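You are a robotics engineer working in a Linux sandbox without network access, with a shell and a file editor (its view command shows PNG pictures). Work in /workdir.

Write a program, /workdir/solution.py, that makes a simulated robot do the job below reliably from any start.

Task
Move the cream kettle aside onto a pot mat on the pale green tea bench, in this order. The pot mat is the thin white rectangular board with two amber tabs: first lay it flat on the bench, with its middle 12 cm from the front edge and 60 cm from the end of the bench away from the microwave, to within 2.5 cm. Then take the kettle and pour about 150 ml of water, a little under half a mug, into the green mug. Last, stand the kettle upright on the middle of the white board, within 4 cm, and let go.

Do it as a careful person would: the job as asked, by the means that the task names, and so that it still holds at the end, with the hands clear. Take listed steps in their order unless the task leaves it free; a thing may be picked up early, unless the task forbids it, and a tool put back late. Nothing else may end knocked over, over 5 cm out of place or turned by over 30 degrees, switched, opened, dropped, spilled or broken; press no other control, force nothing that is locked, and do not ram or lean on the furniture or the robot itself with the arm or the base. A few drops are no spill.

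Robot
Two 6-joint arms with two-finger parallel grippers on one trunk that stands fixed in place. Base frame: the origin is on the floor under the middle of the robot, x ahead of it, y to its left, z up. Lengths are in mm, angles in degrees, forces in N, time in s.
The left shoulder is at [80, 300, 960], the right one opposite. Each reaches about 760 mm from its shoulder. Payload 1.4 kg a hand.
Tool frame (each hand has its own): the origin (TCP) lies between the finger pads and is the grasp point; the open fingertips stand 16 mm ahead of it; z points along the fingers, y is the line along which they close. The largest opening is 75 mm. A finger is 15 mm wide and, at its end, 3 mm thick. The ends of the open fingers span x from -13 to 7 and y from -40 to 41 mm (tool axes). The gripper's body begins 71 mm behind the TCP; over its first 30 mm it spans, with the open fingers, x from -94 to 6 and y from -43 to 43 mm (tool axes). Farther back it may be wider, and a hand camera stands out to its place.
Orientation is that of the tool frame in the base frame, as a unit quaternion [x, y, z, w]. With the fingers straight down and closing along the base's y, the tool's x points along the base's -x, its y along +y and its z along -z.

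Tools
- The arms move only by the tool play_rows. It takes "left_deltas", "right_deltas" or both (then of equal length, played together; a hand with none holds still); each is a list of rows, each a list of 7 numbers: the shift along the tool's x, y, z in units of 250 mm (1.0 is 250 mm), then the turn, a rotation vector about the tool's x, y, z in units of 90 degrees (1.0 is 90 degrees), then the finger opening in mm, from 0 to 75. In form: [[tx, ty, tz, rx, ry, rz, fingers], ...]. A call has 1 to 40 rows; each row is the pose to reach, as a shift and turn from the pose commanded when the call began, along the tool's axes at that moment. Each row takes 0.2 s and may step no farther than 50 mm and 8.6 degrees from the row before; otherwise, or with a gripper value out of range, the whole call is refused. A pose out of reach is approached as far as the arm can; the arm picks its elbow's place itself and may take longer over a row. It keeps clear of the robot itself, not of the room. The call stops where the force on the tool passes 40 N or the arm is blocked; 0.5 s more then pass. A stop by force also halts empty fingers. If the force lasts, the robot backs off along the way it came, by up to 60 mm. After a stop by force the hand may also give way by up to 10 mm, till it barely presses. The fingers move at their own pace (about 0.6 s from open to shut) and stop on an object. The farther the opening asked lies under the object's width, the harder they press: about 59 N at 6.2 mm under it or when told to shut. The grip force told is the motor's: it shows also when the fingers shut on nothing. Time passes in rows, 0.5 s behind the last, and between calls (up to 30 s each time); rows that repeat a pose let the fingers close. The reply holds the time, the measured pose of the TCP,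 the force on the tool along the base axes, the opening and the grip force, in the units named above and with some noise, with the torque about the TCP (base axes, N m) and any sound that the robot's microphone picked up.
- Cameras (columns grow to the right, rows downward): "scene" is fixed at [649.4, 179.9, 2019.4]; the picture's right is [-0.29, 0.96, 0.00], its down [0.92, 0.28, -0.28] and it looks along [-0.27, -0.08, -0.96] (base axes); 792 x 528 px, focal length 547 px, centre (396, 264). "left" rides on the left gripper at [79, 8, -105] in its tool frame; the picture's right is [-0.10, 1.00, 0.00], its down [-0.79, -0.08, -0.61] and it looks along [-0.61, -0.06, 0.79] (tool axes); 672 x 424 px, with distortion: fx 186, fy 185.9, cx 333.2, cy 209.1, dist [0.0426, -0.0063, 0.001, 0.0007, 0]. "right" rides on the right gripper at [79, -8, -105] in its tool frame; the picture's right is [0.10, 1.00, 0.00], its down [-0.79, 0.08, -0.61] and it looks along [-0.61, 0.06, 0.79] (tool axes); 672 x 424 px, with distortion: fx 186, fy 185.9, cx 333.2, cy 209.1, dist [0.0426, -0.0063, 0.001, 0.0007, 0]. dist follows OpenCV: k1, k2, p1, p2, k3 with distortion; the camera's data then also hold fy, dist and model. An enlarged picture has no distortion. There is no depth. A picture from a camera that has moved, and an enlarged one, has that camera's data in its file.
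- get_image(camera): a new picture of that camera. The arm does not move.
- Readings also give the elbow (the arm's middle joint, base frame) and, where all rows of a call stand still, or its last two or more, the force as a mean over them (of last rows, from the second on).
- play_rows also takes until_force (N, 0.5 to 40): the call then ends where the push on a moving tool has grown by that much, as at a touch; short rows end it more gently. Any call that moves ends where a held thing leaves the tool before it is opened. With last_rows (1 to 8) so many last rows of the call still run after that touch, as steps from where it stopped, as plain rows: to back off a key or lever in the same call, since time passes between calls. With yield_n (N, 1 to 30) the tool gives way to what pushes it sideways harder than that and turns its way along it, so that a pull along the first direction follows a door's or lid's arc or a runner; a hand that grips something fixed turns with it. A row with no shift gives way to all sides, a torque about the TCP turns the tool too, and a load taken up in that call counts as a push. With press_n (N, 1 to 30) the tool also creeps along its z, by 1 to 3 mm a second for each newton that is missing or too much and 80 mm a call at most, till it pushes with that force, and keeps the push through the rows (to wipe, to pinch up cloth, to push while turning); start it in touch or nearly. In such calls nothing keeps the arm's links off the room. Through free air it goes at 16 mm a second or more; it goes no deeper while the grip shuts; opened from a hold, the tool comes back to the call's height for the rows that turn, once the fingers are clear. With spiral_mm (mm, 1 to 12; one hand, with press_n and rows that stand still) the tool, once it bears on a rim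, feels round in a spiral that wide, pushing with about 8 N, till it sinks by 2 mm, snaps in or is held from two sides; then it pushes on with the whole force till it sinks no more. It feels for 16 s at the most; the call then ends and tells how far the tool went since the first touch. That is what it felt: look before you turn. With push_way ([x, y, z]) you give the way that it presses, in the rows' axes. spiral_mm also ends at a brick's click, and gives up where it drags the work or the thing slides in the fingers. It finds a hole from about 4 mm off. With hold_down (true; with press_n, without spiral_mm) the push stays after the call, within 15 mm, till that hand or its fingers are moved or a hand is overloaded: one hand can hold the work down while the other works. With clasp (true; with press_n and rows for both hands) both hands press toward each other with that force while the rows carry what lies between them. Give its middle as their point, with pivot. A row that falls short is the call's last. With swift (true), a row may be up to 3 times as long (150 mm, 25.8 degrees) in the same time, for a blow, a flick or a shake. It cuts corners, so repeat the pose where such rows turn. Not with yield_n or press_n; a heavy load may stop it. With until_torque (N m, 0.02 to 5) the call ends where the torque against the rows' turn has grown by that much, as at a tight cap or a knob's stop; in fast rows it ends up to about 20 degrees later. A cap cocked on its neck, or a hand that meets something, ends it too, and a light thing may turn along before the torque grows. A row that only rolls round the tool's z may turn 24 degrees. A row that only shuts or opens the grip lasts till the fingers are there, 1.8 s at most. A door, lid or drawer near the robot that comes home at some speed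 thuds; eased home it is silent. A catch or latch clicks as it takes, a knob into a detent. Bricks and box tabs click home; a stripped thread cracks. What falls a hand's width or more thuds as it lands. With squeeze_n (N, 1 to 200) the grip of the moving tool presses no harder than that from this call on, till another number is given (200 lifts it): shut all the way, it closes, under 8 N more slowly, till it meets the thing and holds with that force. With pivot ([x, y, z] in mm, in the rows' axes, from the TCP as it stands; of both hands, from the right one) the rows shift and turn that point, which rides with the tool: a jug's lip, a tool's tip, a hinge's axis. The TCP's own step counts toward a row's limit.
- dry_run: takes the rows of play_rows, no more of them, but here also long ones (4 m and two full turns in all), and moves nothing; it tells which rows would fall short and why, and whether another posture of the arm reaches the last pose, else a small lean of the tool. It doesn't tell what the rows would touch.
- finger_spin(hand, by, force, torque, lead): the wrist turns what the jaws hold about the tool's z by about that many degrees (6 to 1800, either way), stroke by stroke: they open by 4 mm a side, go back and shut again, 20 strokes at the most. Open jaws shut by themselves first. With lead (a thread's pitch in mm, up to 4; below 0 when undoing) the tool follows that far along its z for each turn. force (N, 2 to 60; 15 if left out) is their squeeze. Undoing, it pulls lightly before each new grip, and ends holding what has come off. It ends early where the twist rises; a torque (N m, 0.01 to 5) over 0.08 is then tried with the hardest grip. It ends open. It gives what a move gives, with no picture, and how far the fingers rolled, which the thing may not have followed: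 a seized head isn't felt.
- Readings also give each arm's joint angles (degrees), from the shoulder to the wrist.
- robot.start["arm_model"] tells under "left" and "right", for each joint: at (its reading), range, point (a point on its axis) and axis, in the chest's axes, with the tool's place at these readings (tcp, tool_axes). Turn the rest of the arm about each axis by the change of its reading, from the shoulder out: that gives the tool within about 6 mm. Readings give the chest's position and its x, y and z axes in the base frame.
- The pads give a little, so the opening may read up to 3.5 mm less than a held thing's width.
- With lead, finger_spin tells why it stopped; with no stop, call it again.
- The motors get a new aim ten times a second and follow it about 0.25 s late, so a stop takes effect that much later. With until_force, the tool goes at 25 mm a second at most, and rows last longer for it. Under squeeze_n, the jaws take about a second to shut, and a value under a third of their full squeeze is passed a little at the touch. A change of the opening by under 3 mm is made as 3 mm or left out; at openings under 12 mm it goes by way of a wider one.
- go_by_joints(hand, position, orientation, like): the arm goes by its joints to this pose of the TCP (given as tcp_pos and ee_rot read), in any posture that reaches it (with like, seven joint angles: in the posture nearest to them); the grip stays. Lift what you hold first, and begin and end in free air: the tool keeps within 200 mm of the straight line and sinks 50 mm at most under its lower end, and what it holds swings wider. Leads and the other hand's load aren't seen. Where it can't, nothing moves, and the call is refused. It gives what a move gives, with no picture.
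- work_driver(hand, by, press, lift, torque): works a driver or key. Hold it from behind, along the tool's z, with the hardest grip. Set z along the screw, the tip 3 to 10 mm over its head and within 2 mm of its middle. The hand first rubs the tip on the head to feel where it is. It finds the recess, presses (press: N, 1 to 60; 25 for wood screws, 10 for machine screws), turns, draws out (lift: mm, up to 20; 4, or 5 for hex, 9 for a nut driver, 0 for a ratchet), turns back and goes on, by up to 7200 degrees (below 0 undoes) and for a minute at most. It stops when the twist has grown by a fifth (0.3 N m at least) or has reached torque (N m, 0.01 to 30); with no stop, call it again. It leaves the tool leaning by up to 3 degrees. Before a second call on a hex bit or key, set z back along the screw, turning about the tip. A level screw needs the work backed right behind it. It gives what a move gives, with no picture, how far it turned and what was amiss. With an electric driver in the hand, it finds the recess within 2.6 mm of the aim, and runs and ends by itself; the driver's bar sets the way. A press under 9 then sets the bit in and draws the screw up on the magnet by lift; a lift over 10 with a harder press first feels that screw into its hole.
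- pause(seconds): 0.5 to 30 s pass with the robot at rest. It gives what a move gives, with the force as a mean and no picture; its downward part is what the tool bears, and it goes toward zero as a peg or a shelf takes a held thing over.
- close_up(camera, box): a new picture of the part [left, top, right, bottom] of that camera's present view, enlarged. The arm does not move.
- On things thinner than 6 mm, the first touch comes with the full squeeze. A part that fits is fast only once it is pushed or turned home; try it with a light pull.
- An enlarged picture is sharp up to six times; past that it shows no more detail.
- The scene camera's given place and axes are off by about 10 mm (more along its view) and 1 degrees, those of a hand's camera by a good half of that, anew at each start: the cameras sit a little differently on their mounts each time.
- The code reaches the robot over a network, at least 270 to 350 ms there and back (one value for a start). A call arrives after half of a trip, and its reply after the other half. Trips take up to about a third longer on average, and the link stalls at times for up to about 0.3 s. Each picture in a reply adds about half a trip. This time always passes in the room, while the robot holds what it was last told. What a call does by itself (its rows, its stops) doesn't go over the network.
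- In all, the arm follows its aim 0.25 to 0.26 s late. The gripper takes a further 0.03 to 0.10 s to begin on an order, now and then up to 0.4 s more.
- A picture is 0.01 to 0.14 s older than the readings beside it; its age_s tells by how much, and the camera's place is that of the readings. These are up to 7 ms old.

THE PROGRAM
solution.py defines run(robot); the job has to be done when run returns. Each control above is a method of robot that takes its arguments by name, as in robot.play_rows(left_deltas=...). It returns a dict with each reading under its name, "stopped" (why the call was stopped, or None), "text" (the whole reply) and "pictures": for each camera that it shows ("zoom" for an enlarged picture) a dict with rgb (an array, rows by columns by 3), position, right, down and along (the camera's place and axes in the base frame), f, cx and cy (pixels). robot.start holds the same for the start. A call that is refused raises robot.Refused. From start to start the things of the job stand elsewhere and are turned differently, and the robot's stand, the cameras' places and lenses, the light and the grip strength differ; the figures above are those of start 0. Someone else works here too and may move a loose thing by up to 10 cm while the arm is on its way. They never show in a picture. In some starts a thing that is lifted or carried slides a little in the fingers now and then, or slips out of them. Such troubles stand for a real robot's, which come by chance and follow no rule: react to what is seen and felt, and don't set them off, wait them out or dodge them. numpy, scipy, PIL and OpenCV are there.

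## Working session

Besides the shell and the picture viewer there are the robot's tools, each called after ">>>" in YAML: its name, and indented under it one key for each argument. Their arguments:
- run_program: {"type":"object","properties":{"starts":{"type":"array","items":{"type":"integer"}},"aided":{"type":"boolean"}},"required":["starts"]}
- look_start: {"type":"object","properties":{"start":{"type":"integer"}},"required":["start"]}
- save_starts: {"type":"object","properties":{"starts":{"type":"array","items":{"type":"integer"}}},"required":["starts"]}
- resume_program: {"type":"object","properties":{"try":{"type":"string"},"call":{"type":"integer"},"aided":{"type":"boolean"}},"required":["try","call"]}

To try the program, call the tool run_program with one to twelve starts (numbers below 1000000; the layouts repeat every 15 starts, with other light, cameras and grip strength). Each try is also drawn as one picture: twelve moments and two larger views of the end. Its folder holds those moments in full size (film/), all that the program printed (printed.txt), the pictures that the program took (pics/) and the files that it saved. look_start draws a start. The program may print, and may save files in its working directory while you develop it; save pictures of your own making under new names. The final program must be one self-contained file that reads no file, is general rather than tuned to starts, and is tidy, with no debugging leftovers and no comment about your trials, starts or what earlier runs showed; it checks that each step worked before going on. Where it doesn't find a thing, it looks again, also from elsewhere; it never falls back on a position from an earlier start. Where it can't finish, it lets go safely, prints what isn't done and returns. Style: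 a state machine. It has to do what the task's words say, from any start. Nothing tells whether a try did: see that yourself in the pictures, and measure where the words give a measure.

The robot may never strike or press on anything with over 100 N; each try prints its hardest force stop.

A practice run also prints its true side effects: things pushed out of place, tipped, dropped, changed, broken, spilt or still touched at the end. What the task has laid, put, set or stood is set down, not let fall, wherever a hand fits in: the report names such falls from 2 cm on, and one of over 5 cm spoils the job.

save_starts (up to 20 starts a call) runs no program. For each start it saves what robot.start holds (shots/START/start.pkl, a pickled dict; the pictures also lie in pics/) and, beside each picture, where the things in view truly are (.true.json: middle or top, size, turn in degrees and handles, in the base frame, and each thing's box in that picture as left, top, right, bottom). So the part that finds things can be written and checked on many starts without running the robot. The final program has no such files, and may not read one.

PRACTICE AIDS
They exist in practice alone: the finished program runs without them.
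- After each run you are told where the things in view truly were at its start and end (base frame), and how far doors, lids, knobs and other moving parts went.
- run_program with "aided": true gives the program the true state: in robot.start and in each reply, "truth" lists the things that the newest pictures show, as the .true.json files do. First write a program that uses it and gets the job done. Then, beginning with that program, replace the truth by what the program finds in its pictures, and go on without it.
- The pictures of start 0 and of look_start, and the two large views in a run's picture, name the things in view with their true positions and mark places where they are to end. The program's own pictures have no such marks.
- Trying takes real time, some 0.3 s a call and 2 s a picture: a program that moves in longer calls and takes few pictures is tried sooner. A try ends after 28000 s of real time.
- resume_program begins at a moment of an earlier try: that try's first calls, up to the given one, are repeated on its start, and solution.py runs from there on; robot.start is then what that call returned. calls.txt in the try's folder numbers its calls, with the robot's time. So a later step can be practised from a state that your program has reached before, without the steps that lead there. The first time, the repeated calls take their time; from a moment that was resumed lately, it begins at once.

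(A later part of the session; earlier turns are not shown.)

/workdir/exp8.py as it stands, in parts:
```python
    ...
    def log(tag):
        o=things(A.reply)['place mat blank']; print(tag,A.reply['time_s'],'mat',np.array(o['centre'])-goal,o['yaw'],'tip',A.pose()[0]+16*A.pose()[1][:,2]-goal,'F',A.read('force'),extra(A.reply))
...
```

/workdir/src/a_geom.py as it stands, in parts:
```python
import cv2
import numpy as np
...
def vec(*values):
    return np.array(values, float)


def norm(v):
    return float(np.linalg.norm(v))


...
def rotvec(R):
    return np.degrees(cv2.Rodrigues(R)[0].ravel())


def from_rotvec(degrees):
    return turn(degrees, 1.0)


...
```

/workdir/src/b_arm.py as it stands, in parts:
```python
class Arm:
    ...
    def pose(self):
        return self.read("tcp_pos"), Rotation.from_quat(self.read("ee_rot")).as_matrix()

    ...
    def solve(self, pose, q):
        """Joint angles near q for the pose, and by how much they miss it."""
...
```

```bash
cd /workdir && cat > tmp/stats.py <<'EOF'
import pickle,json,glob,numpy as np,cv2
from PIL import Image
ims=[]
for i in range(20):
    s=pickle.load(open(f'/workdir/shots/{i}/start.pkl','rb')); c=s['pictures']['scene']
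    t=np.log(cv2.GaussianBlur(c['rgb'].astype(np.float32),(0,0),1)+15)
    g=t@np.array([-.5,1,-.5],np.float32)
    h,_=np.histogram(g,np.arange(-.12,.5,.03))
    print(i,np.round(c['position']),round(c['f']),' '.join(f'{int(100*x/g.size):2d}' for x in h))
    ims.append(cv2.resize(c['rgb'],(396,264),interpolation=cv2.INTER_AREA))
Image.fromarray(np.vstack([np.hstack(ims[k:k+4]) for k in range(0,20,4)])).save('/workdir/tmp/m.png')
print({k:(v if k!='rgb' else v.shape) for k,v in s['pictures']['left'].items()})
EOF
python3 tmp/stats.py; cat runs/019_start2/pics/022_zoom.json | head -c 700
```

```text
0 [ 649.  180. 2019.] 547  0  0  1 29 39  5  2 17  3  0  0  0  0  0  0  0  0  0  0  0
1 [ 760.  135. 2076.] 684  0  0  0  0 16 40 12  2 18  8  0  0  0  0  0  0  0  0  0  0
2 [ 540.  973. 1937.] 725  0  0  0  3 42 37  4  2  8  0  0  0  0  0  0  0  0  0  0  0
3 [  80.  112. 2290.] 725  0  0  0 21 46  6  3 18  1  0  0  0  0  0  0  0  0  0  0  0
4 [ 483. -216. 2009.] 553  0  0  0 13 52 13  1  8  9  0  0  0  0  0  0  0  0  0  0  0
5 [ 536.   89. 2051.] 482  0  0  0  5 35 38  2  2 15  0  0  0  0  0  0  0  0  0  0  0
6 [ 350.  -20. 2004.] 502  0  0  0  1 37 38  2  2 17  0  0  0  0  0  0  0  0  0  0  0
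7 [ 524. -201. 2016.] 615  0  0  0  1 35 38  4  1 15  2  0  0  0  0  0  0  0  0  0  0
8 [ 212. -127. 1977.] 666  0  0  0 15 42 11  2 13 13  0  0  0  0  0  0  0  0  0  0  0
9 [ 471.   30. 2036.] 528  0  0  0 12 52 11  1 11  8  0  0  0  0  0  0  0  0  0  0  0
10 [ 611.  -75. 2058.] 634  0  0  0 23 43  6  1 18  5  0  0  0  0  0  0  0  0  0  0  0
11 [ 565.   48. 1996.] 472  0  0  0  6 43 25  2  3 16  0  0  0  0  0  0  0  0  0  0  0
12 [ 187. -302. 1930.] 674  0  0  6 27 36  4  2 21  0  0  0  0  0  0  0  0  0  0  0  0
13 [ 154.    0. 1959.] 662  0  0  0 20 39  8  3 22  3  0  0  0  0  0  0  0  0  0  0  0
14 [ 588. -310. 1992.] 554  0  0  0  1 33 41  4  1 14  1  0  0  0  0  0  0  0  0  0  0
15 [ 461.   61. 2059.] 499  0  0  0  5 38 32  3  2 16  0  0  0  0  0  0  0  0  0  0  0
16 [ 513.  161. 2110.] 419  0  0  0  0  5 44 37  1  2  9  0  0  0  0  0  0  0  0  0  0
17 [ 572.  286. 2001.] 593  0  0  0  9 42 20  3  7 16  0  0  0  0  0  0  0  0  0  0  0
18 [ 284.  176. 1961.] 562  0  0  0  1 35 40  3  1 16  0  0  0  0  0  0  0  0  0  0  0
19 [ 149.  124. 1942.] 534  0  0  0 10 40 26  2  4 14  0  0  0  0  0  0  0  0  0  0  0
{'position': array([ 225.7,  307.7, 1136.5]), 'right': array([0.1084, 0.9941, 0.006 ]), 'down': array([ 0.7857, -0.0894,  0.6121]), 'along': array([ 0.609 , -0.0616, -0.7908]), 'f': 186.0, 'cx': 333.2, 'cy': 209.1, 'fy': 185.9, 'dist': array([ 0.0426, -0.0063,  0.001 ,  0.0007,  0.    ]), 'model': 'radial', 'age_s': 0.039, 'rgb': (424, 672, 3)}
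{"position": [472.1, 140.7, 1364.3], "right": [0.5228, 0.3023, -0.797], "down": [-0.3728, -0.7598, -0.5328], "along": [-0.7666, 0.5757, -0.2845], "f": 375.2, "cx": 13.6, "cy": 106.9, "age_s": 0.033}
```

View /workdir/tmp/m.png

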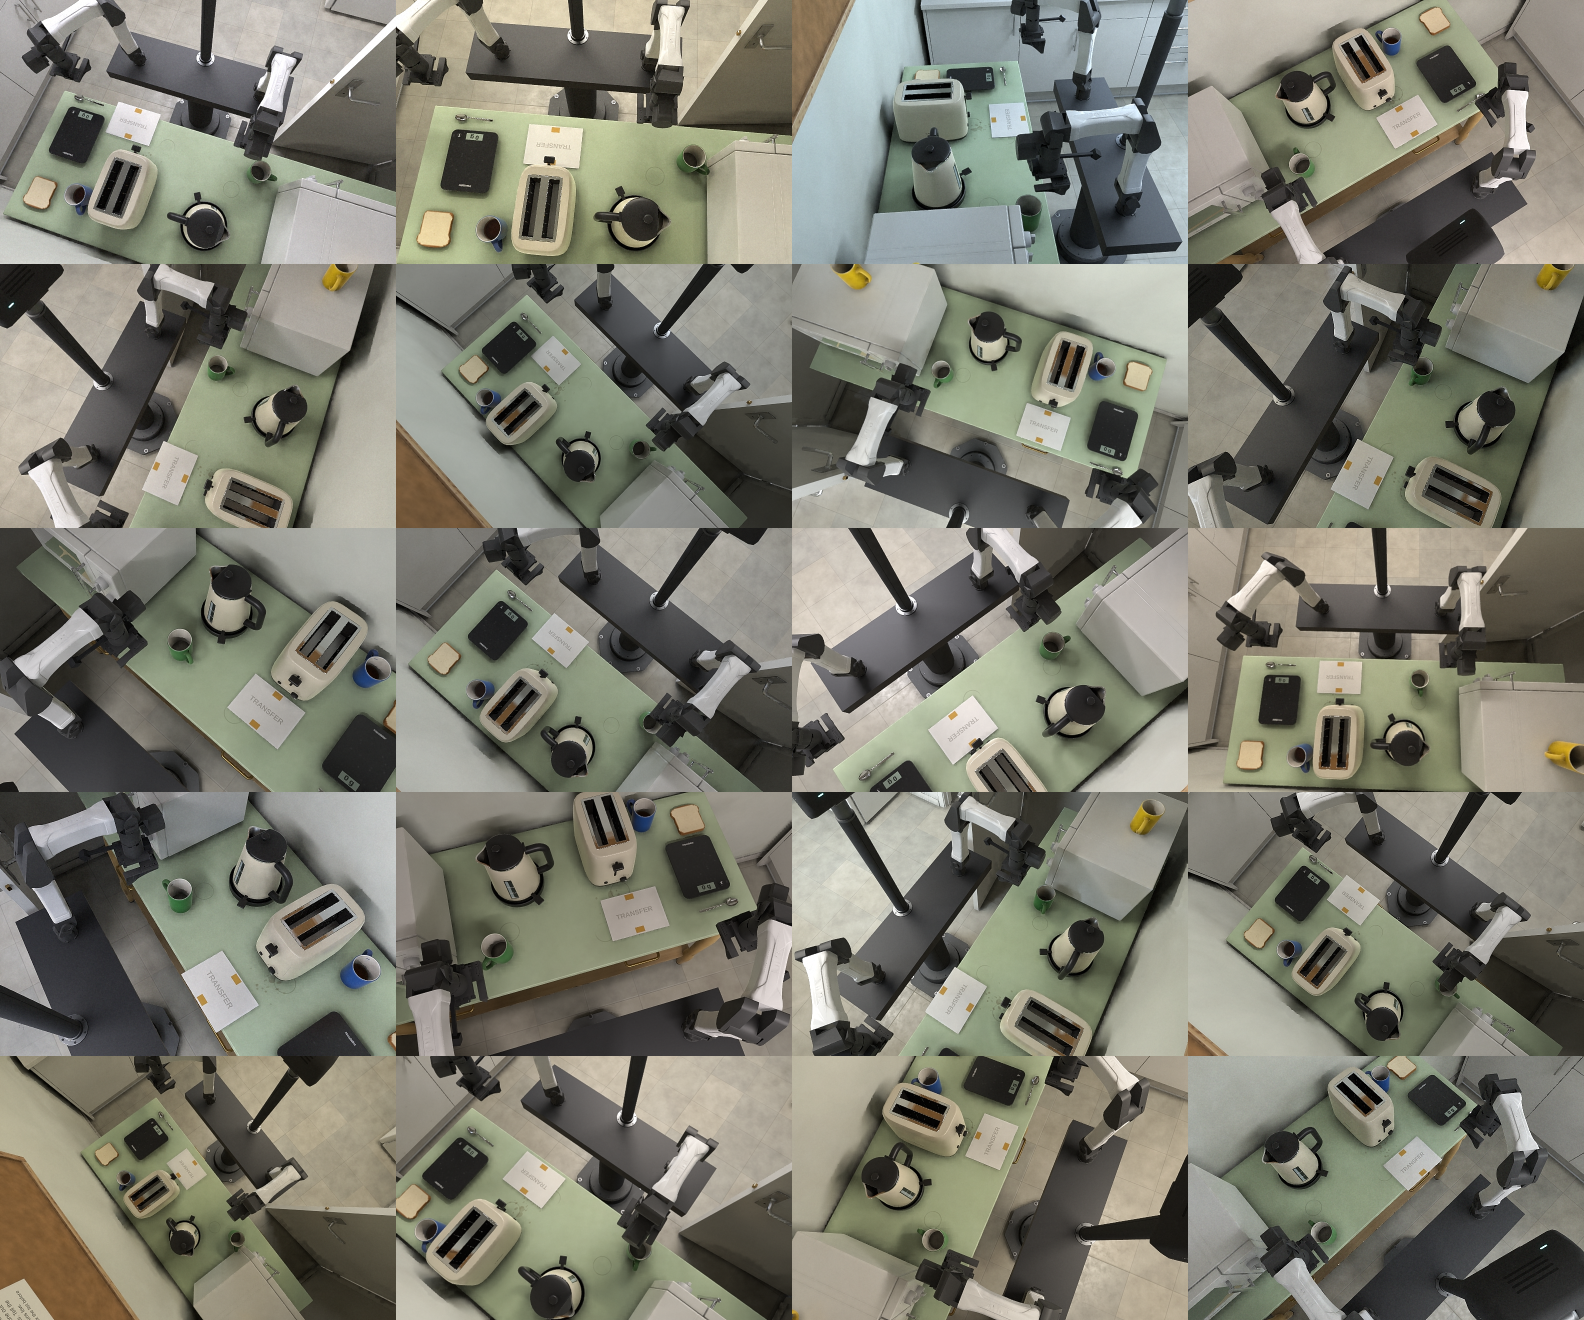

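```bash
cd /workdir && cat > src/c_view.py <<'EOF'
# Colour contrasts: weights on log red, green and blue that are higher inside an outline.
ANY = vec(0, 0, 0)
DARK = vec(-1, -1, -1) / 3
GREEN = vec(-0.5, 1, -0.5)
WHITE = -DARK - GREEN
AMBER = vec(0.7, 0, -0.7)


class Placed:
    """Something whose pose is guessed, to within the doubt (mm along and degrees about x, y, z)."""

    def __init__(self, pose, doubt):
        self.pose = self.guess = pose
        self.doubt = np.array(doubt, float)

    def local(self, points):
        return (points - self.pose[0]) @ self.pose[1]

    def world(self, points):
        return points @ self.pose[1].T + self.pose[0]

    def strayed(self):
        return np.r_[self.pose[0] - self.guess[0], rotvec(self.pose[1] @ self.guess[1].T)]

    def shift(self, change):
        self.pose = self.pose[0] + change[:3], from_rotvec(change[3:]) @ self.pose[1]


class View(Placed):
    """A picture with its camera, and the solids that may hide things from it."""

    def __init__(self, picture, doubt, screens=()):
        axes = Rotation.from_matrix(np.c_[picture["right"], picture["down"], picture["along"]]).as_matrix()
        super().__init__((np.array(picture["position"], float), axes), np.repeat(doubt, 3))
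        self.tone = np.log(picture["rgb"].astype(np.float32) + 15)
        self.size = np.array(self.tone.shape[1::-1])
        self.focal = vec(picture["f"], picture.get("fy", picture["f"]))
        self.centre = vec(picture["cx"], picture["cy"]) - 0.5
        self.lens = np.array(picture.get("dist", np.zeros(5)), float)
        self.screens = list(screens)

    def project(self, points):
        p = self.local(points)
        depth = np.maximum(p[..., 2], 1e-3)
        x, y = np.clip(p[..., 0] / depth, -2.2, 2.2), np.clip(p[..., 1] / depth, -2.2, 2.2)
        k1, k2, p1, p2, _ = self.lens
        r2 = np.minimum(x * x + y * y, 5)
        radial = 1 + k1 * r2 + k2 * r2 * r2
        bent = [x * radial + 2 * p1 * x * y + p2 * (r2 + 2 * x * x), y * radial + 2 * p2 * x * y + p1 * (r2 + 2 * y * y)]
        return np.where(p[..., 2:] > 20, np.stack(bent, -1) * self.focal + self.centre, -1e4)

    def inside(self, pixels, border=3):
        return np.all((pixels >= border) & (pixels < self.size - border), axis=-1)

    def slope(self, points):
        """Pixels moved for each mm that the points move along x, y and z."""
        return np.stack([self.project(points + axis) for axis in (X, Y, Z)], -1) - self.project(points)[..., None]

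    def hidden(self, points, solids=()):
        rays = self.pose[0] - points
        length = np.linalg.norm(rays, axis=-1, keepdims=True)
        shares = np.minimum(np.arange(3, 480, 5) / length, 0.97)
        way = points[:, None] + shares[..., None] * rays[:, None]
        hidden = np.zeros(len(points), bool)
        for solid in [*self.screens, *solids]:
            hidden |= solid.holds(solid.local(way)).any(axis=1)
        return hidden

    def trace(self, thing):
        """The part of the thing's outline in sight: points, pixels, outward normals, pixels a mm, contrasts."""
        points, along, outward, contrast = thing.outline(thing.local(self.pose[0]))
        places = thing.world(points)
        pixels, slope = self.project(places), self.slope(places) @ thing.pose[1]
        tangent = np.einsum("nij,nj->ni", slope, along)
        normals = tangent[:, ::-1] * [1, -1] / (np.linalg.norm(tangent, axis=1, keepdims=True) + 1e-9)
        normals *= np.sign(np.einsum("ni,nij,nj->n", normals, slope, outward))[:, None]
        scale = np.linalg.norm(np.einsum("ni,nij->nj", normals, slope), axis=1)
        seen = self.inside(pixels) & (scale > 0)
        seen[seen] = ~self.hidden(places[seen], [thing])
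        return points[seen], pixels[seen], normals[seen], scale[seen], contrast[seen]

    def marks(self, thing, reach):
        """Where the picture has an edge within that many mm of each point of the thing's outline."""
        points, pixels, normals, scale, contrast = self.trace(thing)
        if len(points) < 8:
            return None
        pitch = np.maximum(0.5, scale * reach / 16)[:, None]
        offsets = np.arange(-22, 23) * pitch
        across = pixels[:, None] + offsets[..., None] * normals[:, None]
        aside = (normals[:, ::-1] * [1, -1] * np.maximum(1, 0.8 * scale)[:, None])[:, None]
        profile = np.mean([sample(self.tone, across + k * aside) for k in (-1.5, -0.5, 0.5, 1.5)], axis=0)
        rise = edge_height(-4.5 * ndimage.gaussian_filter1d(profile, 1.5, axis=1, order=1), contrast[:, None])
        width = np.maximum(2, scale * reach)[:, None]
        merit = np.sqrt(np.maximum(rise, 0)) * np.maximum(0, 1 - 0.5 * (offsets / width) ** 2)
        crest = np.c_[np.zeros((len(rise), 1), bool), (rise[:, 1:-1] >= rise[:, :-2]) & (rise[:, 1:-1] > rise[:, 2:])]
        best = np.argmax(merit[:, :-1] * crest, axis=1)
        rows = np.arange(len(best))
        before, top, after = (rise[rows, best + k] for k in (-1, 0, 1))
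        found = offsets[rows, best] + pitch[:, 0] * np.clip((before - after) / (2 * (before - 2 * top + after) - 1e-9), -0.5, 0.5)
        trust = np.where(best > 0, top ** 2 / (top ** 2 + 0.07 ** 2), 0)
        return Marks(self, thing, points, pixels + found[:, None] * normals, normals, np.maximum(0.5, 0.6 * scale), trust)

    def likely_shifts(self, thing, shifts, blur):
        """For each shift of the thing, how well its outline lies on the picture's edges."""
        points, _, normals, scale, contrast = self.trace(thing)
        if len(points) < 8:
            return np.zeros(len(shifts))
        keep = slice(None, None, len(points) // 120 + 1)
        sigma = max(1.0, blur * np.median(scale))
        soft = cv2.GaussianBlur(self.tone, (0, 0), sigma)
        pixels = self.project(thing.world(points[keep]) + shifts[:, None])
        reach = sigma * normals[keep]
        across = sample(soft, pixels - reach) - sample(soft, pixels + reach)
        along = sample(soft, pixels - reach[:, ::-1] * [1, -1]) - sample(soft, pixels + reach[:, ::-1] * [1, -1])
        rise = edge_height(across, contrast[keep])
        merit = rise / (np.abs(rise) + 2 * np.abs(edge_height(along, contrast[keep])) + 0.08)
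        return (merit * self.inside(pixels)).mean(axis=1)

    def from_above(self, height):
        """The picture laid onto a level plane: the places, their tones and which of them are in sight."""
        places = np.stack(np.meshgrid(np.arange(200, 950, 4.0), np.arange(-850, 800, 4.0), [height], indexing="ij"), -1)[:, :, 0]
        pixels = self.project(places)
        return places, sample(cv2.GaussianBlur(self.tone, (0, 0), 1), pixels), self.inside(pixels)

    def bench_green(self):
        """The least greenness that counts as green in this picture's light."""
        return np.quantile(cv2.GaussianBlur(self.tone, (0, 0), 2) @ GREEN, 0.25) + 0.085


def sample(image, pixels):
    return cv2.remap(image, pixels.astype(np.float32), None, cv2.INTER_LINEAR, borderMode=cv2.BORDER_REPLICATE)


def edge_height(step, contrast):
    return np.where(contrast.any(axis=-1), (step * contrast).sum(axis=-1), np.linalg.norm(step, axis=-1) / 2)


@dataclass
class Marks:
    """Edge points of a picture that belong to points of a thing."""

    view: View
    thing: Placed
    points: np.ndarray
    pixels: np.ndarray
    normals: np.ndarray
    noise: np.ndarray
    trust: np.ndarray

    def misses(self):
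        return ((self.view.project(self.thing.world(self.points)) - self.pixels) * self.normals).sum(axis=1) / self.noise

    def agreement(self):
        return self.trust / (1 + (self.misses() / 2.5) ** 4)


def adjust(all_marks, movers, slack):
    """One least-squares step of the movers toward the marks. Misses far beyond the slack count little."""
    doubts = np.concatenate([mover.doubt for mover in movers])
    matrix = np.eye(len(doubts))
    pull = np.concatenate([mover.strayed() for mover in movers]) / (doubts + 1e-9) * (doubts > 0)
    for marks in all_marks:
        places, misses = marks.thing.world(marks.points), marks.misses()
        slope = np.einsum("ni,nij->nj", marks.normals, marks.view.slope(places)) / marks.noise[:, None]
        J = np.hstack([((mover is marks.thing) - (mover is marks.view))
                       * np.c_[slope, np.radians(np.cross(places - mover.pose[0], slope))] for mover in movers]) * doubts
        weights = 0.3 * marks.trust / (1 + (misses / slack) ** 2) ** 2
        matrix += (J.T * weights) @ J
        pull += (J.T * weights) @ misses
    for mover, change in zip(movers, (-np.linalg.solve(matrix, pull) * doubts).reshape(-1, 6)):
        mover.shift(change)


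def snap(view, thing, reaches=(12, 9, 6, 4, 3, 3)):
    """Draw the thing onto the picture's edges. Gives the last marks."""
    marks = None
    for reach in reaches:
        marks = view.marks(thing, reach)
        if marks is None:
            return None
        for _ in range(2):
            adjust([marks], [thing], slack=reach)
    return marks
EOF
sed -i 's/^import cv2$/from dataclasses import dataclass\n\nimport cv2/' src/a_geom.py
cat > src/d_things.py <<'EOF'
def strokes(*parts):
    """Join parts of an outline: points, directions along and outward, and the contrast."""
    return [np.vstack([np.broadcast_to(part[i], np.shape(part[0])) for part in parts]) for i in range(4)]


def ring(radius, height, contrast, outward=(1, 0), count=40):
    """A level circle. Outward is given as its parts away from the axis and upward."""
    angles = np.arange(count) * 2 * np.pi / count
    spokes = np.c_[np.cos(angles), np.sin(angles), np.zeros(count)]
    return radius * spokes + height * Z, np.cross(Z, spokes), outward[0] * spokes + outward[1] * Z, contrast


def only(part, keep):
    return [np.broadcast_to(values, part[0].shape)[keep] for values in part]


def line(start, end, outward, contrast, count):
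    return np.linspace(start, end, 2 * count + 1)[1::2], (end - start) / norm(end - start), outward, contrast


def frame(middle, first, second, contrast, spacing):
    """A rectangle with these half sides."""
    return [line(middle + s * a - b, middle + s * a + b, s * a / norm(a), contrast, max(1, int(2 * norm(b) / spacing)))
            for a, b in ((first, second), (second, first)) for s in (-1, 1)]


def flanks(eye, profile, contrast, count):
    """The two sides of a turned body, given as heights and radii, as the eye sees them."""
    heights = np.linspace(profile[0][0], profile[0][-1], 2 * count + 1)[1::2]
    radii = np.interp(heights, *profile)
    taper = np.interp(heights + 0.5, *profile) - np.interp(heights - 0.5, *profile)
    cosine = (radii + taper * (eye[2] - heights)) / norm(eye[:2])
    parts = []
    for side in (-1, 1):
        angles = np.arctan2(eye[1], eye[0]) + side * np.arccos(np.clip(cosine, -1, 1))
        spokes = np.c_[np.cos(angles), np.sin(angles), np.zeros(count)]
        part = radii[:, None] * spokes + heights[:, None] * Z, taper[:, None] * spokes + Z, spokes, contrast
        parts.append(only(part, np.abs(cosine) < 0.9))
    return parts


def within_turned(points, profile):
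    return np.hypot(points[..., 0], points[..., 1]) < np.interp(points[..., 2], *profile, left=0, right=0) - 1.5


class Kettle(Placed):
    """Origin in the middle of its foot, y toward the spout."""

    BODY = [13, 192], [77.0, 62.0]
    FOOT = 78.0, 13.0
    LID = 63.0, 200.0, 42.0
    HANDLE = vec([-70, 40], [-105, 42], [-122, 52], [-128.5, 70], [-122, 155], [-115, 170], [-98, 177], [-60, 178])
    TUBE = 12.0
    GAUGE = 35, 150, 12
    LIP = vec(0, 78, 194)
    GRIP = vec(0, -125, 116)
    HEAVY = vec(0, 0, 60)

    def outline(self, eye):
        radius, height, chord = self.LID
        lid = ring(radius, height, DARK)
        half = np.sqrt(radius ** 2 - chord ** 2)
        shoulder = ring(radius, height - 3, DARK, (0, -1))
        near = shoulder[0][:, :2] @ eye[:2] > 0
        foot = ring(self.FOOT[0], self.FOOT[1], DARK, (0, 1))
        sole = ring(self.FOOT[0], 0, DARK, (0, -1))
        parts = [*flanks(eye, self.BODY, ANY, 18), only(foot, near), only(sole, near),
                 only(lid, (lid[0][:, 1] < chord) & ~near & (eye[2] > height)), only(shoulder, (lid[0][:, 1] < chord) & near)]
        path = np.c_[np.zeros(len(self.HANDLE)), self.HANDLE]
        for start, end in zip(path, path[1:]):
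            points, along, _, _ = line(start, end, X, DARK, int(norm(end - start) / 7))
            aside = np.cross(along, eye - points)
            aside /= np.linalg.norm(aside, axis=1, keepdims=True)
            parts += [(points + s * self.TUBE * aside, along, s * aside, DARK) for s in (-1, 1)]
        return strokes(*parts)

    def holds(self, points):
        return within_turned(points, ([0, *self.BODY[0], self.LID[1]], [self.FOOT[0], *self.BODY[1], self.LID[0]]))
EOF
cat >> dev.py <<'EOF'
import json
from PIL import Image
def load_pic(path):
    d=json.load(open(path[:-4]+'.json')); d={k:(np.array(v) if isinstance(v,list) else v) for k,v in d.items()}
    d['rgb']=np.array(Image.open(path).convert('RGB')); return d
def draw(view,items,zoom=1,box=None):
    im=np.clip(np.exp(view.tone)-15,0,255).astype(np.uint8); im=np.clip(im*(1.0 if im.mean()>110 else 120/im.mean()),0,255).astype(np.uint8)
    o=np.zeros(2)
    if box is not None:
        box=np.clip(np.array(box).astype(int),0,[*view.size,*view.size]); im=im[box[1]:box[3],box[0]:box[2]]; o=box[:2]
    im=np.ascontiguousarray(cv2.resize(im,None,fx=zoom,fy=zoom,interpolation=cv2.INTER_CUBIC))
    for t in items:
        if t is None: continue
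        if isinstance(t,Marks):
            px=view.project(t.thing.world(t.points)); col=[(0,255,0) if a>.5 else (255,0,0) for a in t.agreement()]
        else: px=view.trace(t)[1]; col=[(255,255,0)]*len(px)
        for p,c in zip(px,col): cv2.circle(im,tuple(np.round(((p-o+.5)*zoom-.5)*8).astype(int)),10,c,-1,cv2.LINE_AA,3)
    return im
def sheet(ims,cols,path,width=1600):
    h=max(i.shape[0] for i in ims); w=max(i.shape[1] for i in ims); rows=-(-len(ims)//cols)
    M=np.zeros((h*rows,w*cols,3),np.uint8)
    for k,i in enumerate(ims): M[k//cols*h:k//cols*h+i.shape[0],k%cols*w:k%cols*w+i.shape[1]]=i
    if M.shape[1]>width: M=cv2.resize(M,None,fx=width/M.shape[1],fy=width/M.shape[1],interpolation=cv2.INTER_AREA)
    Image.fromarray(M).save(path)
EOF
cat > tmp/t1.py <<'EOF'
import sys; sys.path.insert(0,'/workdir')
from dev import *
import pickle
log=pickle.load(open('runs/019_start2/log.pkl','rb')); log1=pickle.load(open('runs/019_start1/log.pkl','rb'))
ims=[]
for f,k in [('runs/019_start2/pics/004_zoom.png',(vec(688,218,916),np.eye(3))),('runs/019_start2/pics/023_zoom.png',log[2]['k']),('runs/019_start1/pics/022_zoom.png',log1[1]['k']),('runs/019_start1/pics/023_zoom.png',log1[2]['k'])]:
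    v=View(load_pic(f),(10,1)); K=Kettle(k,[20,20,20,4,4,4])
    g=np.arange(-40,41,4.); sh=np.array([a*v.pose[1][:,0]+b*v.pose[1][:,1] for a in g for b in g])
    s=v.likely_shifts(K,sh,3); K.shift(np.r_[sh[s.argmax()],0,0,0])
    m=snap(v,K); print(s.max(),K.strayed(),m.agreement().mean(),len(m.points))
    ims.append(draw(v,[m]))
sheet(ims,2,'tmp/m.png')
EOF
python3 tmp/t1.py
```

```text
0.5243561260562966 [ 2.7  2.2  7.5  1.5 -3.6 -3.4] 0.5718913335966692 124
0.2918860799296516 [-26.  -15.9 -13.8  -2.8   3.5   0.3] 0.559408208246348 158
0.28552331141116877 [-0.1 -5.  15.3 -5.7  0.8  4.2] 0.4010611914197503 121
0.3714581399693587 [ 11.9  -1.  -36.5  -0.7  -1.2   0.4] 0.673903760372104 165
```

View /workdir/tmp/m.png

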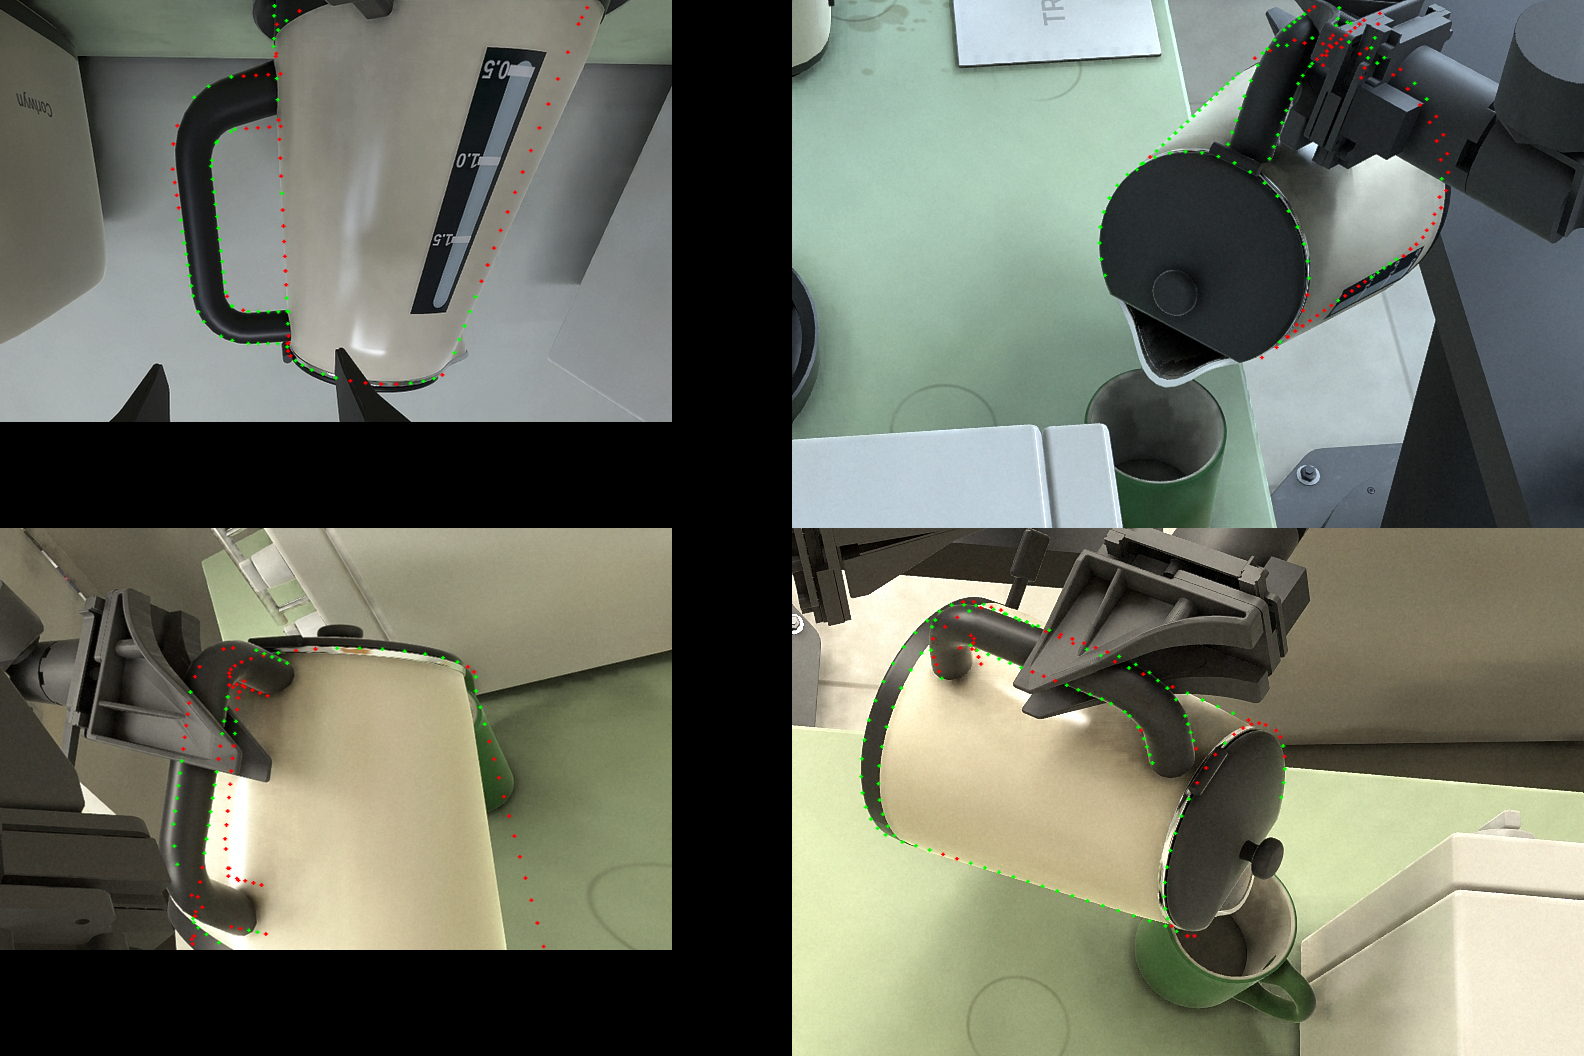

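```bash
cd /workdir && ls -la . src tmp && cat src/a_geom.py src/b_arm.py
```

```text
.:
total 104
drwxr-xr-x  9 agent agent 4096 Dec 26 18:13 .
drwxr-xr-x 22 root  root  4096 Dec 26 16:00 ..
drwxr-xr-x  2 agent agent 4096 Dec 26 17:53 __pycache__
-rw-r--r--  1 agent agent 3309 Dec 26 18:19 dev.py
-rw-r--r--  1 agent agent 4581 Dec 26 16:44 exp1.py
-rw-r--r--  1 agent agent 2240 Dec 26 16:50 exp2.py
-rw-r--r--  1 agent agent 1637 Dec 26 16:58 exp3.py
-rw-r--r--  1 agent agent 1391 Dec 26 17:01 exp4.py
-rw-r--r--  1 agent agent 4993 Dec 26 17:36 exp5.py
-rw-r--r--  1 agent agent 2771 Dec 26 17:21 exp6.py
-rw-r--r--  1 agent agent 2434 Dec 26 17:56 exp7.py
-rw-r--r--  1 agent agent 1008 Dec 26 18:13 exp8.py
-rw-r--r--  1 agent agent 7258 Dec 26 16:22 lib.py
-rw-r--r--  1 agent agent  557 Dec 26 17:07 log.pkl
-rw-r--r--  1 agent agent 1838 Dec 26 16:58 mock.py
-rw-r--r--  1 agent agent  531 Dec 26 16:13 mont.py
drwxr-xr-x  2 agent agent 4096 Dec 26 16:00 pics
drwxr-xr-x 44 agent agent 4096 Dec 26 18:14 runs
drwxr-xr-x 22 agent agent 4096 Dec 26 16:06 shots
-rw-r--r--  1 agent agent 1008 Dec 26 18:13 solution.py
drwxr-xr-x  2 agent agent 4096 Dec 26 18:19 src
drwxr-xr-x  3 agent agent 4096 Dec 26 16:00 start0
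drwxr-xr-x  3 agent agent 4096 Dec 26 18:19 tmp

src:
total 36
drwxr-xr-x 2 agent agent 4096 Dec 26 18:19 .
drwxr-xr-x 9 agent agent 4096 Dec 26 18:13 ..
-rw-r--r-- 1 agent agent 1469 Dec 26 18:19 a_geom.py
-rw-r--r-- 1 agent agent 5512 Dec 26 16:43 b_arm.py
-rw-r--r-- 1 agent agent 8956 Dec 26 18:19 c_view.py
-rw-r--r-- 1 agent agent 3685 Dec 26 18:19 d_things.py

tmp:
total 16748
drwxr-xr-x 3 agent agent    4096 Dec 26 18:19 .
drwxr-xr-x 9 agent agent    4096 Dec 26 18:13 ..
-rw-r--r-- 1 agent agent 1632830 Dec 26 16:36 a.png
-rw-r--r-- 1 agent agent    1119 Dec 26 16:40 explore.py
-rw-r--r-- 1 agent agent    2855 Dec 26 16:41 explore2.py
-rw-r--r-- 1 agent agent    1085 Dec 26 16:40 lay.py
-rw-r--r-- 1 agent agent 1965495 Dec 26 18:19 m.png
-rw-r--r-- 1 agent agent 2497985 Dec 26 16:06 m0.png
-rw-r--r-- 1 agent agent  902045 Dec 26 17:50 m1.png
-rw-r--r-- 1 agent agent 2288303 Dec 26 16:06 m12.png
-rw-r--r-- 1 agent agent 2321508 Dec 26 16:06 m16.png
-rw-r--r-- 1 agent agent  926458 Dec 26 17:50 m2.png
-rw-r--r-- 1 agent agent 2348043 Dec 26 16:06 m4.png
-rw-r--r-- 1 agent agent 2211934 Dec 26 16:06 m8.png
-rw-r--r-- 1 agent agent     982 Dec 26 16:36 sag.py
-rw-r--r-- 1 agent agent     693 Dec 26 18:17 stats.py
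-rw-r--r-- 1 agent agent     784 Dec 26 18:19 t1.py
drwxr-xr-x 2 agent agent    4096 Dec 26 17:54 ticket_a_0
from dataclasses import dataclass

import cv2
import numpy as np
from scipy import ndimage
from scipy.optimize import differential_evolution, least_squares
from scipy.spatial.transform import Rotation

X, Y, Z = np.eye(3)


class Trouble(Exception):
    """A step that cannot be finished."""


def vec(*values):
    return np.array(values, float)


def norm(v):
    return float(np.linalg.norm(v))


def turn(axis, degrees):
    return cv2.Rodrigues(np.asarray(axis, float) * np.radians(degrees))[0]


def rotvec(R):
    return np.degrees(cv2.Rodrigues(R)[0].ravel())


def from_rotvec(degrees):
    return turn(degrees, 1.0)


def heading(degrees):
    return vec(np.cos(np.radians(degrees)), np.sin(np.radians(degrees)), 0)


def tool_axes(azimuth, pitch, roll=0.0):
    """Fingers toward the azimuth and pitched down; level, the camera is below them."""
    return turn(Z, azimuth) @ turn(Y, pitch + 90) @ turn(Z, roll)


def between(a, b, share):
    """The pose at that share of the way from pose a to pose b."""
    return a[0] + (b[0] - a[0]) * share, from_rotvec(rotvec(b[1] @ a[1].T) * share) @ a[1]


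def fill_in(poses, step, angle):
    """The way along the poses after the first, in even steps of at most that size."""
    way = []
    for a, b in zip(poses, poses[1:]):
        count = int(np.ceil(max(norm(b[0] - a[0]) / step, norm(rotvec(b[1] @ a[1].T)) / angle, 1)))
        way += [between(a, b, i / count) for i in range(1, count + 1)]
    return way
class Arm:
    """One arm. Its joints are soft, so each aim is led by what load and friction take."""

    STIFFNESS = np.radians([80, 80, 80, 10, 10, 10])   # N m a degree
    FRICTION = vec(0.3, 0.7, 0.7, 0.7, 0.6, 0.5)       # degrees that a joint trails
    MOST_LEAD = 112                                    # mm; beyond it a resting arm counts as blocked
    USED = [0, 1, 3, 4, 5, 6]

    def __init__(self, robot, side):
        self.robot, self.side, self.reply = robot, side, robot.start
        model, chest = robot.start["arm_model"][side], vec(*robot.start["chest position"])
        self.zero = np.array(model["at"])[self.USED]
        self.limits = np.array(model["range"])[self.USED] + [1.0, -1.0]
        self.limits[2, 0] = 18
        self.points = np.array(model["point"])[self.USED] + chest
        self.axes = np.array([np.array(model["axis"][i]) / norm(model["axis"][i]) for i in self.USED])
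        self.tool = np.array(model["tcp"]) + chest, Rotation.from_matrix(np.array(model["tool_axes"]).T).as_matrix()
        self.opening = 75.0
        self.weight, self.load_at = 0.0, np.zeros(3)
        self.start_afresh()

    def start_afresh(self):
        """Take the measured pose as the commanded one, as the robot does after a stop."""
        self.command = self.pose()
        self.aim = self.pose()
        self.q = self.joints()
        self.drag, self.trim = np.zeros(6), np.zeros(6)

    def read(self, name):
        return np.array(self.reply[f"{self.side}_{name}"], float)

    def pose(self):
        return self.read("tcp_pos"), Rotation.from_quat(self.read("ee_rot")).as_matrix()

    def joints(self):
        return self.read("joint angles")[self.USED]

    def chain(self, q):
        """The tool's pose, and a point on each joint's axis with that axis."""
        R, t, points, axes = np.eye(3), np.zeros(3), [], []
        for point, axis, angle in zip(self.points, self.axes, q - self.zero):
            points.append(R @ point + t)
            axes.append(R @ axis)
            R = R @ turn(axis, angle)
            t = points[-1] - R @ point
        return (R @ self.tool[0] + t, R @ self.tool[1]), np.array(points), np.array(axes)

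    def solve(self, pose, q):
        """Joint angles near q for the pose, and by how much they miss it."""
        for _ in range(40):
            (p, R), points, axes = self.chain(q)
            miss = np.r_[pose[0] - p, 200 * np.radians(rotvec(pose[1] @ R.T))]
            if norm(miss) < 0.05:
                break
            J = np.c_[np.cross(axes, p - points), 200 * axes]
            change = np.degrees(np.linalg.solve(J @ J.T + 25 * np.eye(6), J @ miss))
            q = np.clip(q + change * min(1, 15 / np.abs(change).max()), *self.limits.T)
        return q, norm(miss)

    def sag(self, q, weight):
        """How far each joint gives under the load."""
        (p, R), points, axes = self.chain(q)
        return np.cross(axes, p + R @ self.load_at - points)[:, 2] * -weight / 1000 / self.STIFFNESS

    def lead(self, q, weight):
        return norm(self.chain(q - self.sag(q, weight))[0][0] - self.chain(q)[0][0])

    def solve_way(self, poses):
        q, way = self.q, []
        for pose in poses:
            q, miss = self.solve(pose, q)
            if miss > 8:
                raise Trouble(f"the {self.side} arm does not reach {np.round(pose[0])}")
            way.append(q)
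        return way

    def go(self, *poses, step=25, angle=5, **options):
        """Move along straight lines through the poses."""
        return self.follow(self.solve_way(fill_in([self.aim, *poses], step, angle)), **options)

    def follow(self, way, weights=None, opening=None, rest=0, **options):
        """Move through joint angles, one set a row. Tells whether it got to the end."""
        if opening is not None:
            self.opening = float(opening)
        weights = np.full(len(way), self.weight) if weights is None else weights
        aims = [self.command]
        for q, weight in zip(way, weights):
            self.drag = np.clip(self.drag + 3 * (q - self.q), -self.FRICTION, self.FRICTION)
            self.q, self.weight = q, weight
            led = q - self.sag(q, weight) + self.drag + self.trim
            aims.append(self.chain(np.clip(led, *self.limits.T))[0])
        self.aim = self.chain(self.q)[0]
        rows = fill_in(aims, 48, 8.2) + aims[-1:] * rest
        return all(self.play(rows[i:i + 40], **options) for i in range(0, len(rows), 40))

    def play(self, poses, **options):
        p, R = self.command
        rows = [[*(R.T @ (a - p) / 250), *(rotvec(R.T @ B) / 90), self.opening] for a, B in poses]
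        self.reply = self.robot.play_rows(**{f"{self.side}_deltas": np.array(rows).tolist()}, **options)
        self.command = poses[-1]
        if self.reply["stopped"] or "out of reach" in self.reply["text"]:
            self.start_afresh()
            return False
        return True

    def hold(self, rows, **options):
        return self.follow([self.q], rest=rows - 1, **options)

    def settle(self, within=2.5, rounds=3):
        """Work off what the readings still differ from the aim."""
        for _ in range(rounds):
            if norm(self.pose()[0] - self.aim[0]) < within and norm(rotvec(self.pose()[1] @ self.aim[1].T)) < 0.4 * within:
                break
            short = self.q - self.joints()
            self.drag = np.clip(self.drag + 2 * short, -self.FRICTION, self.FRICTION)
            self.trim = self.trim + 0.7 * short
            self.hold(1)
```

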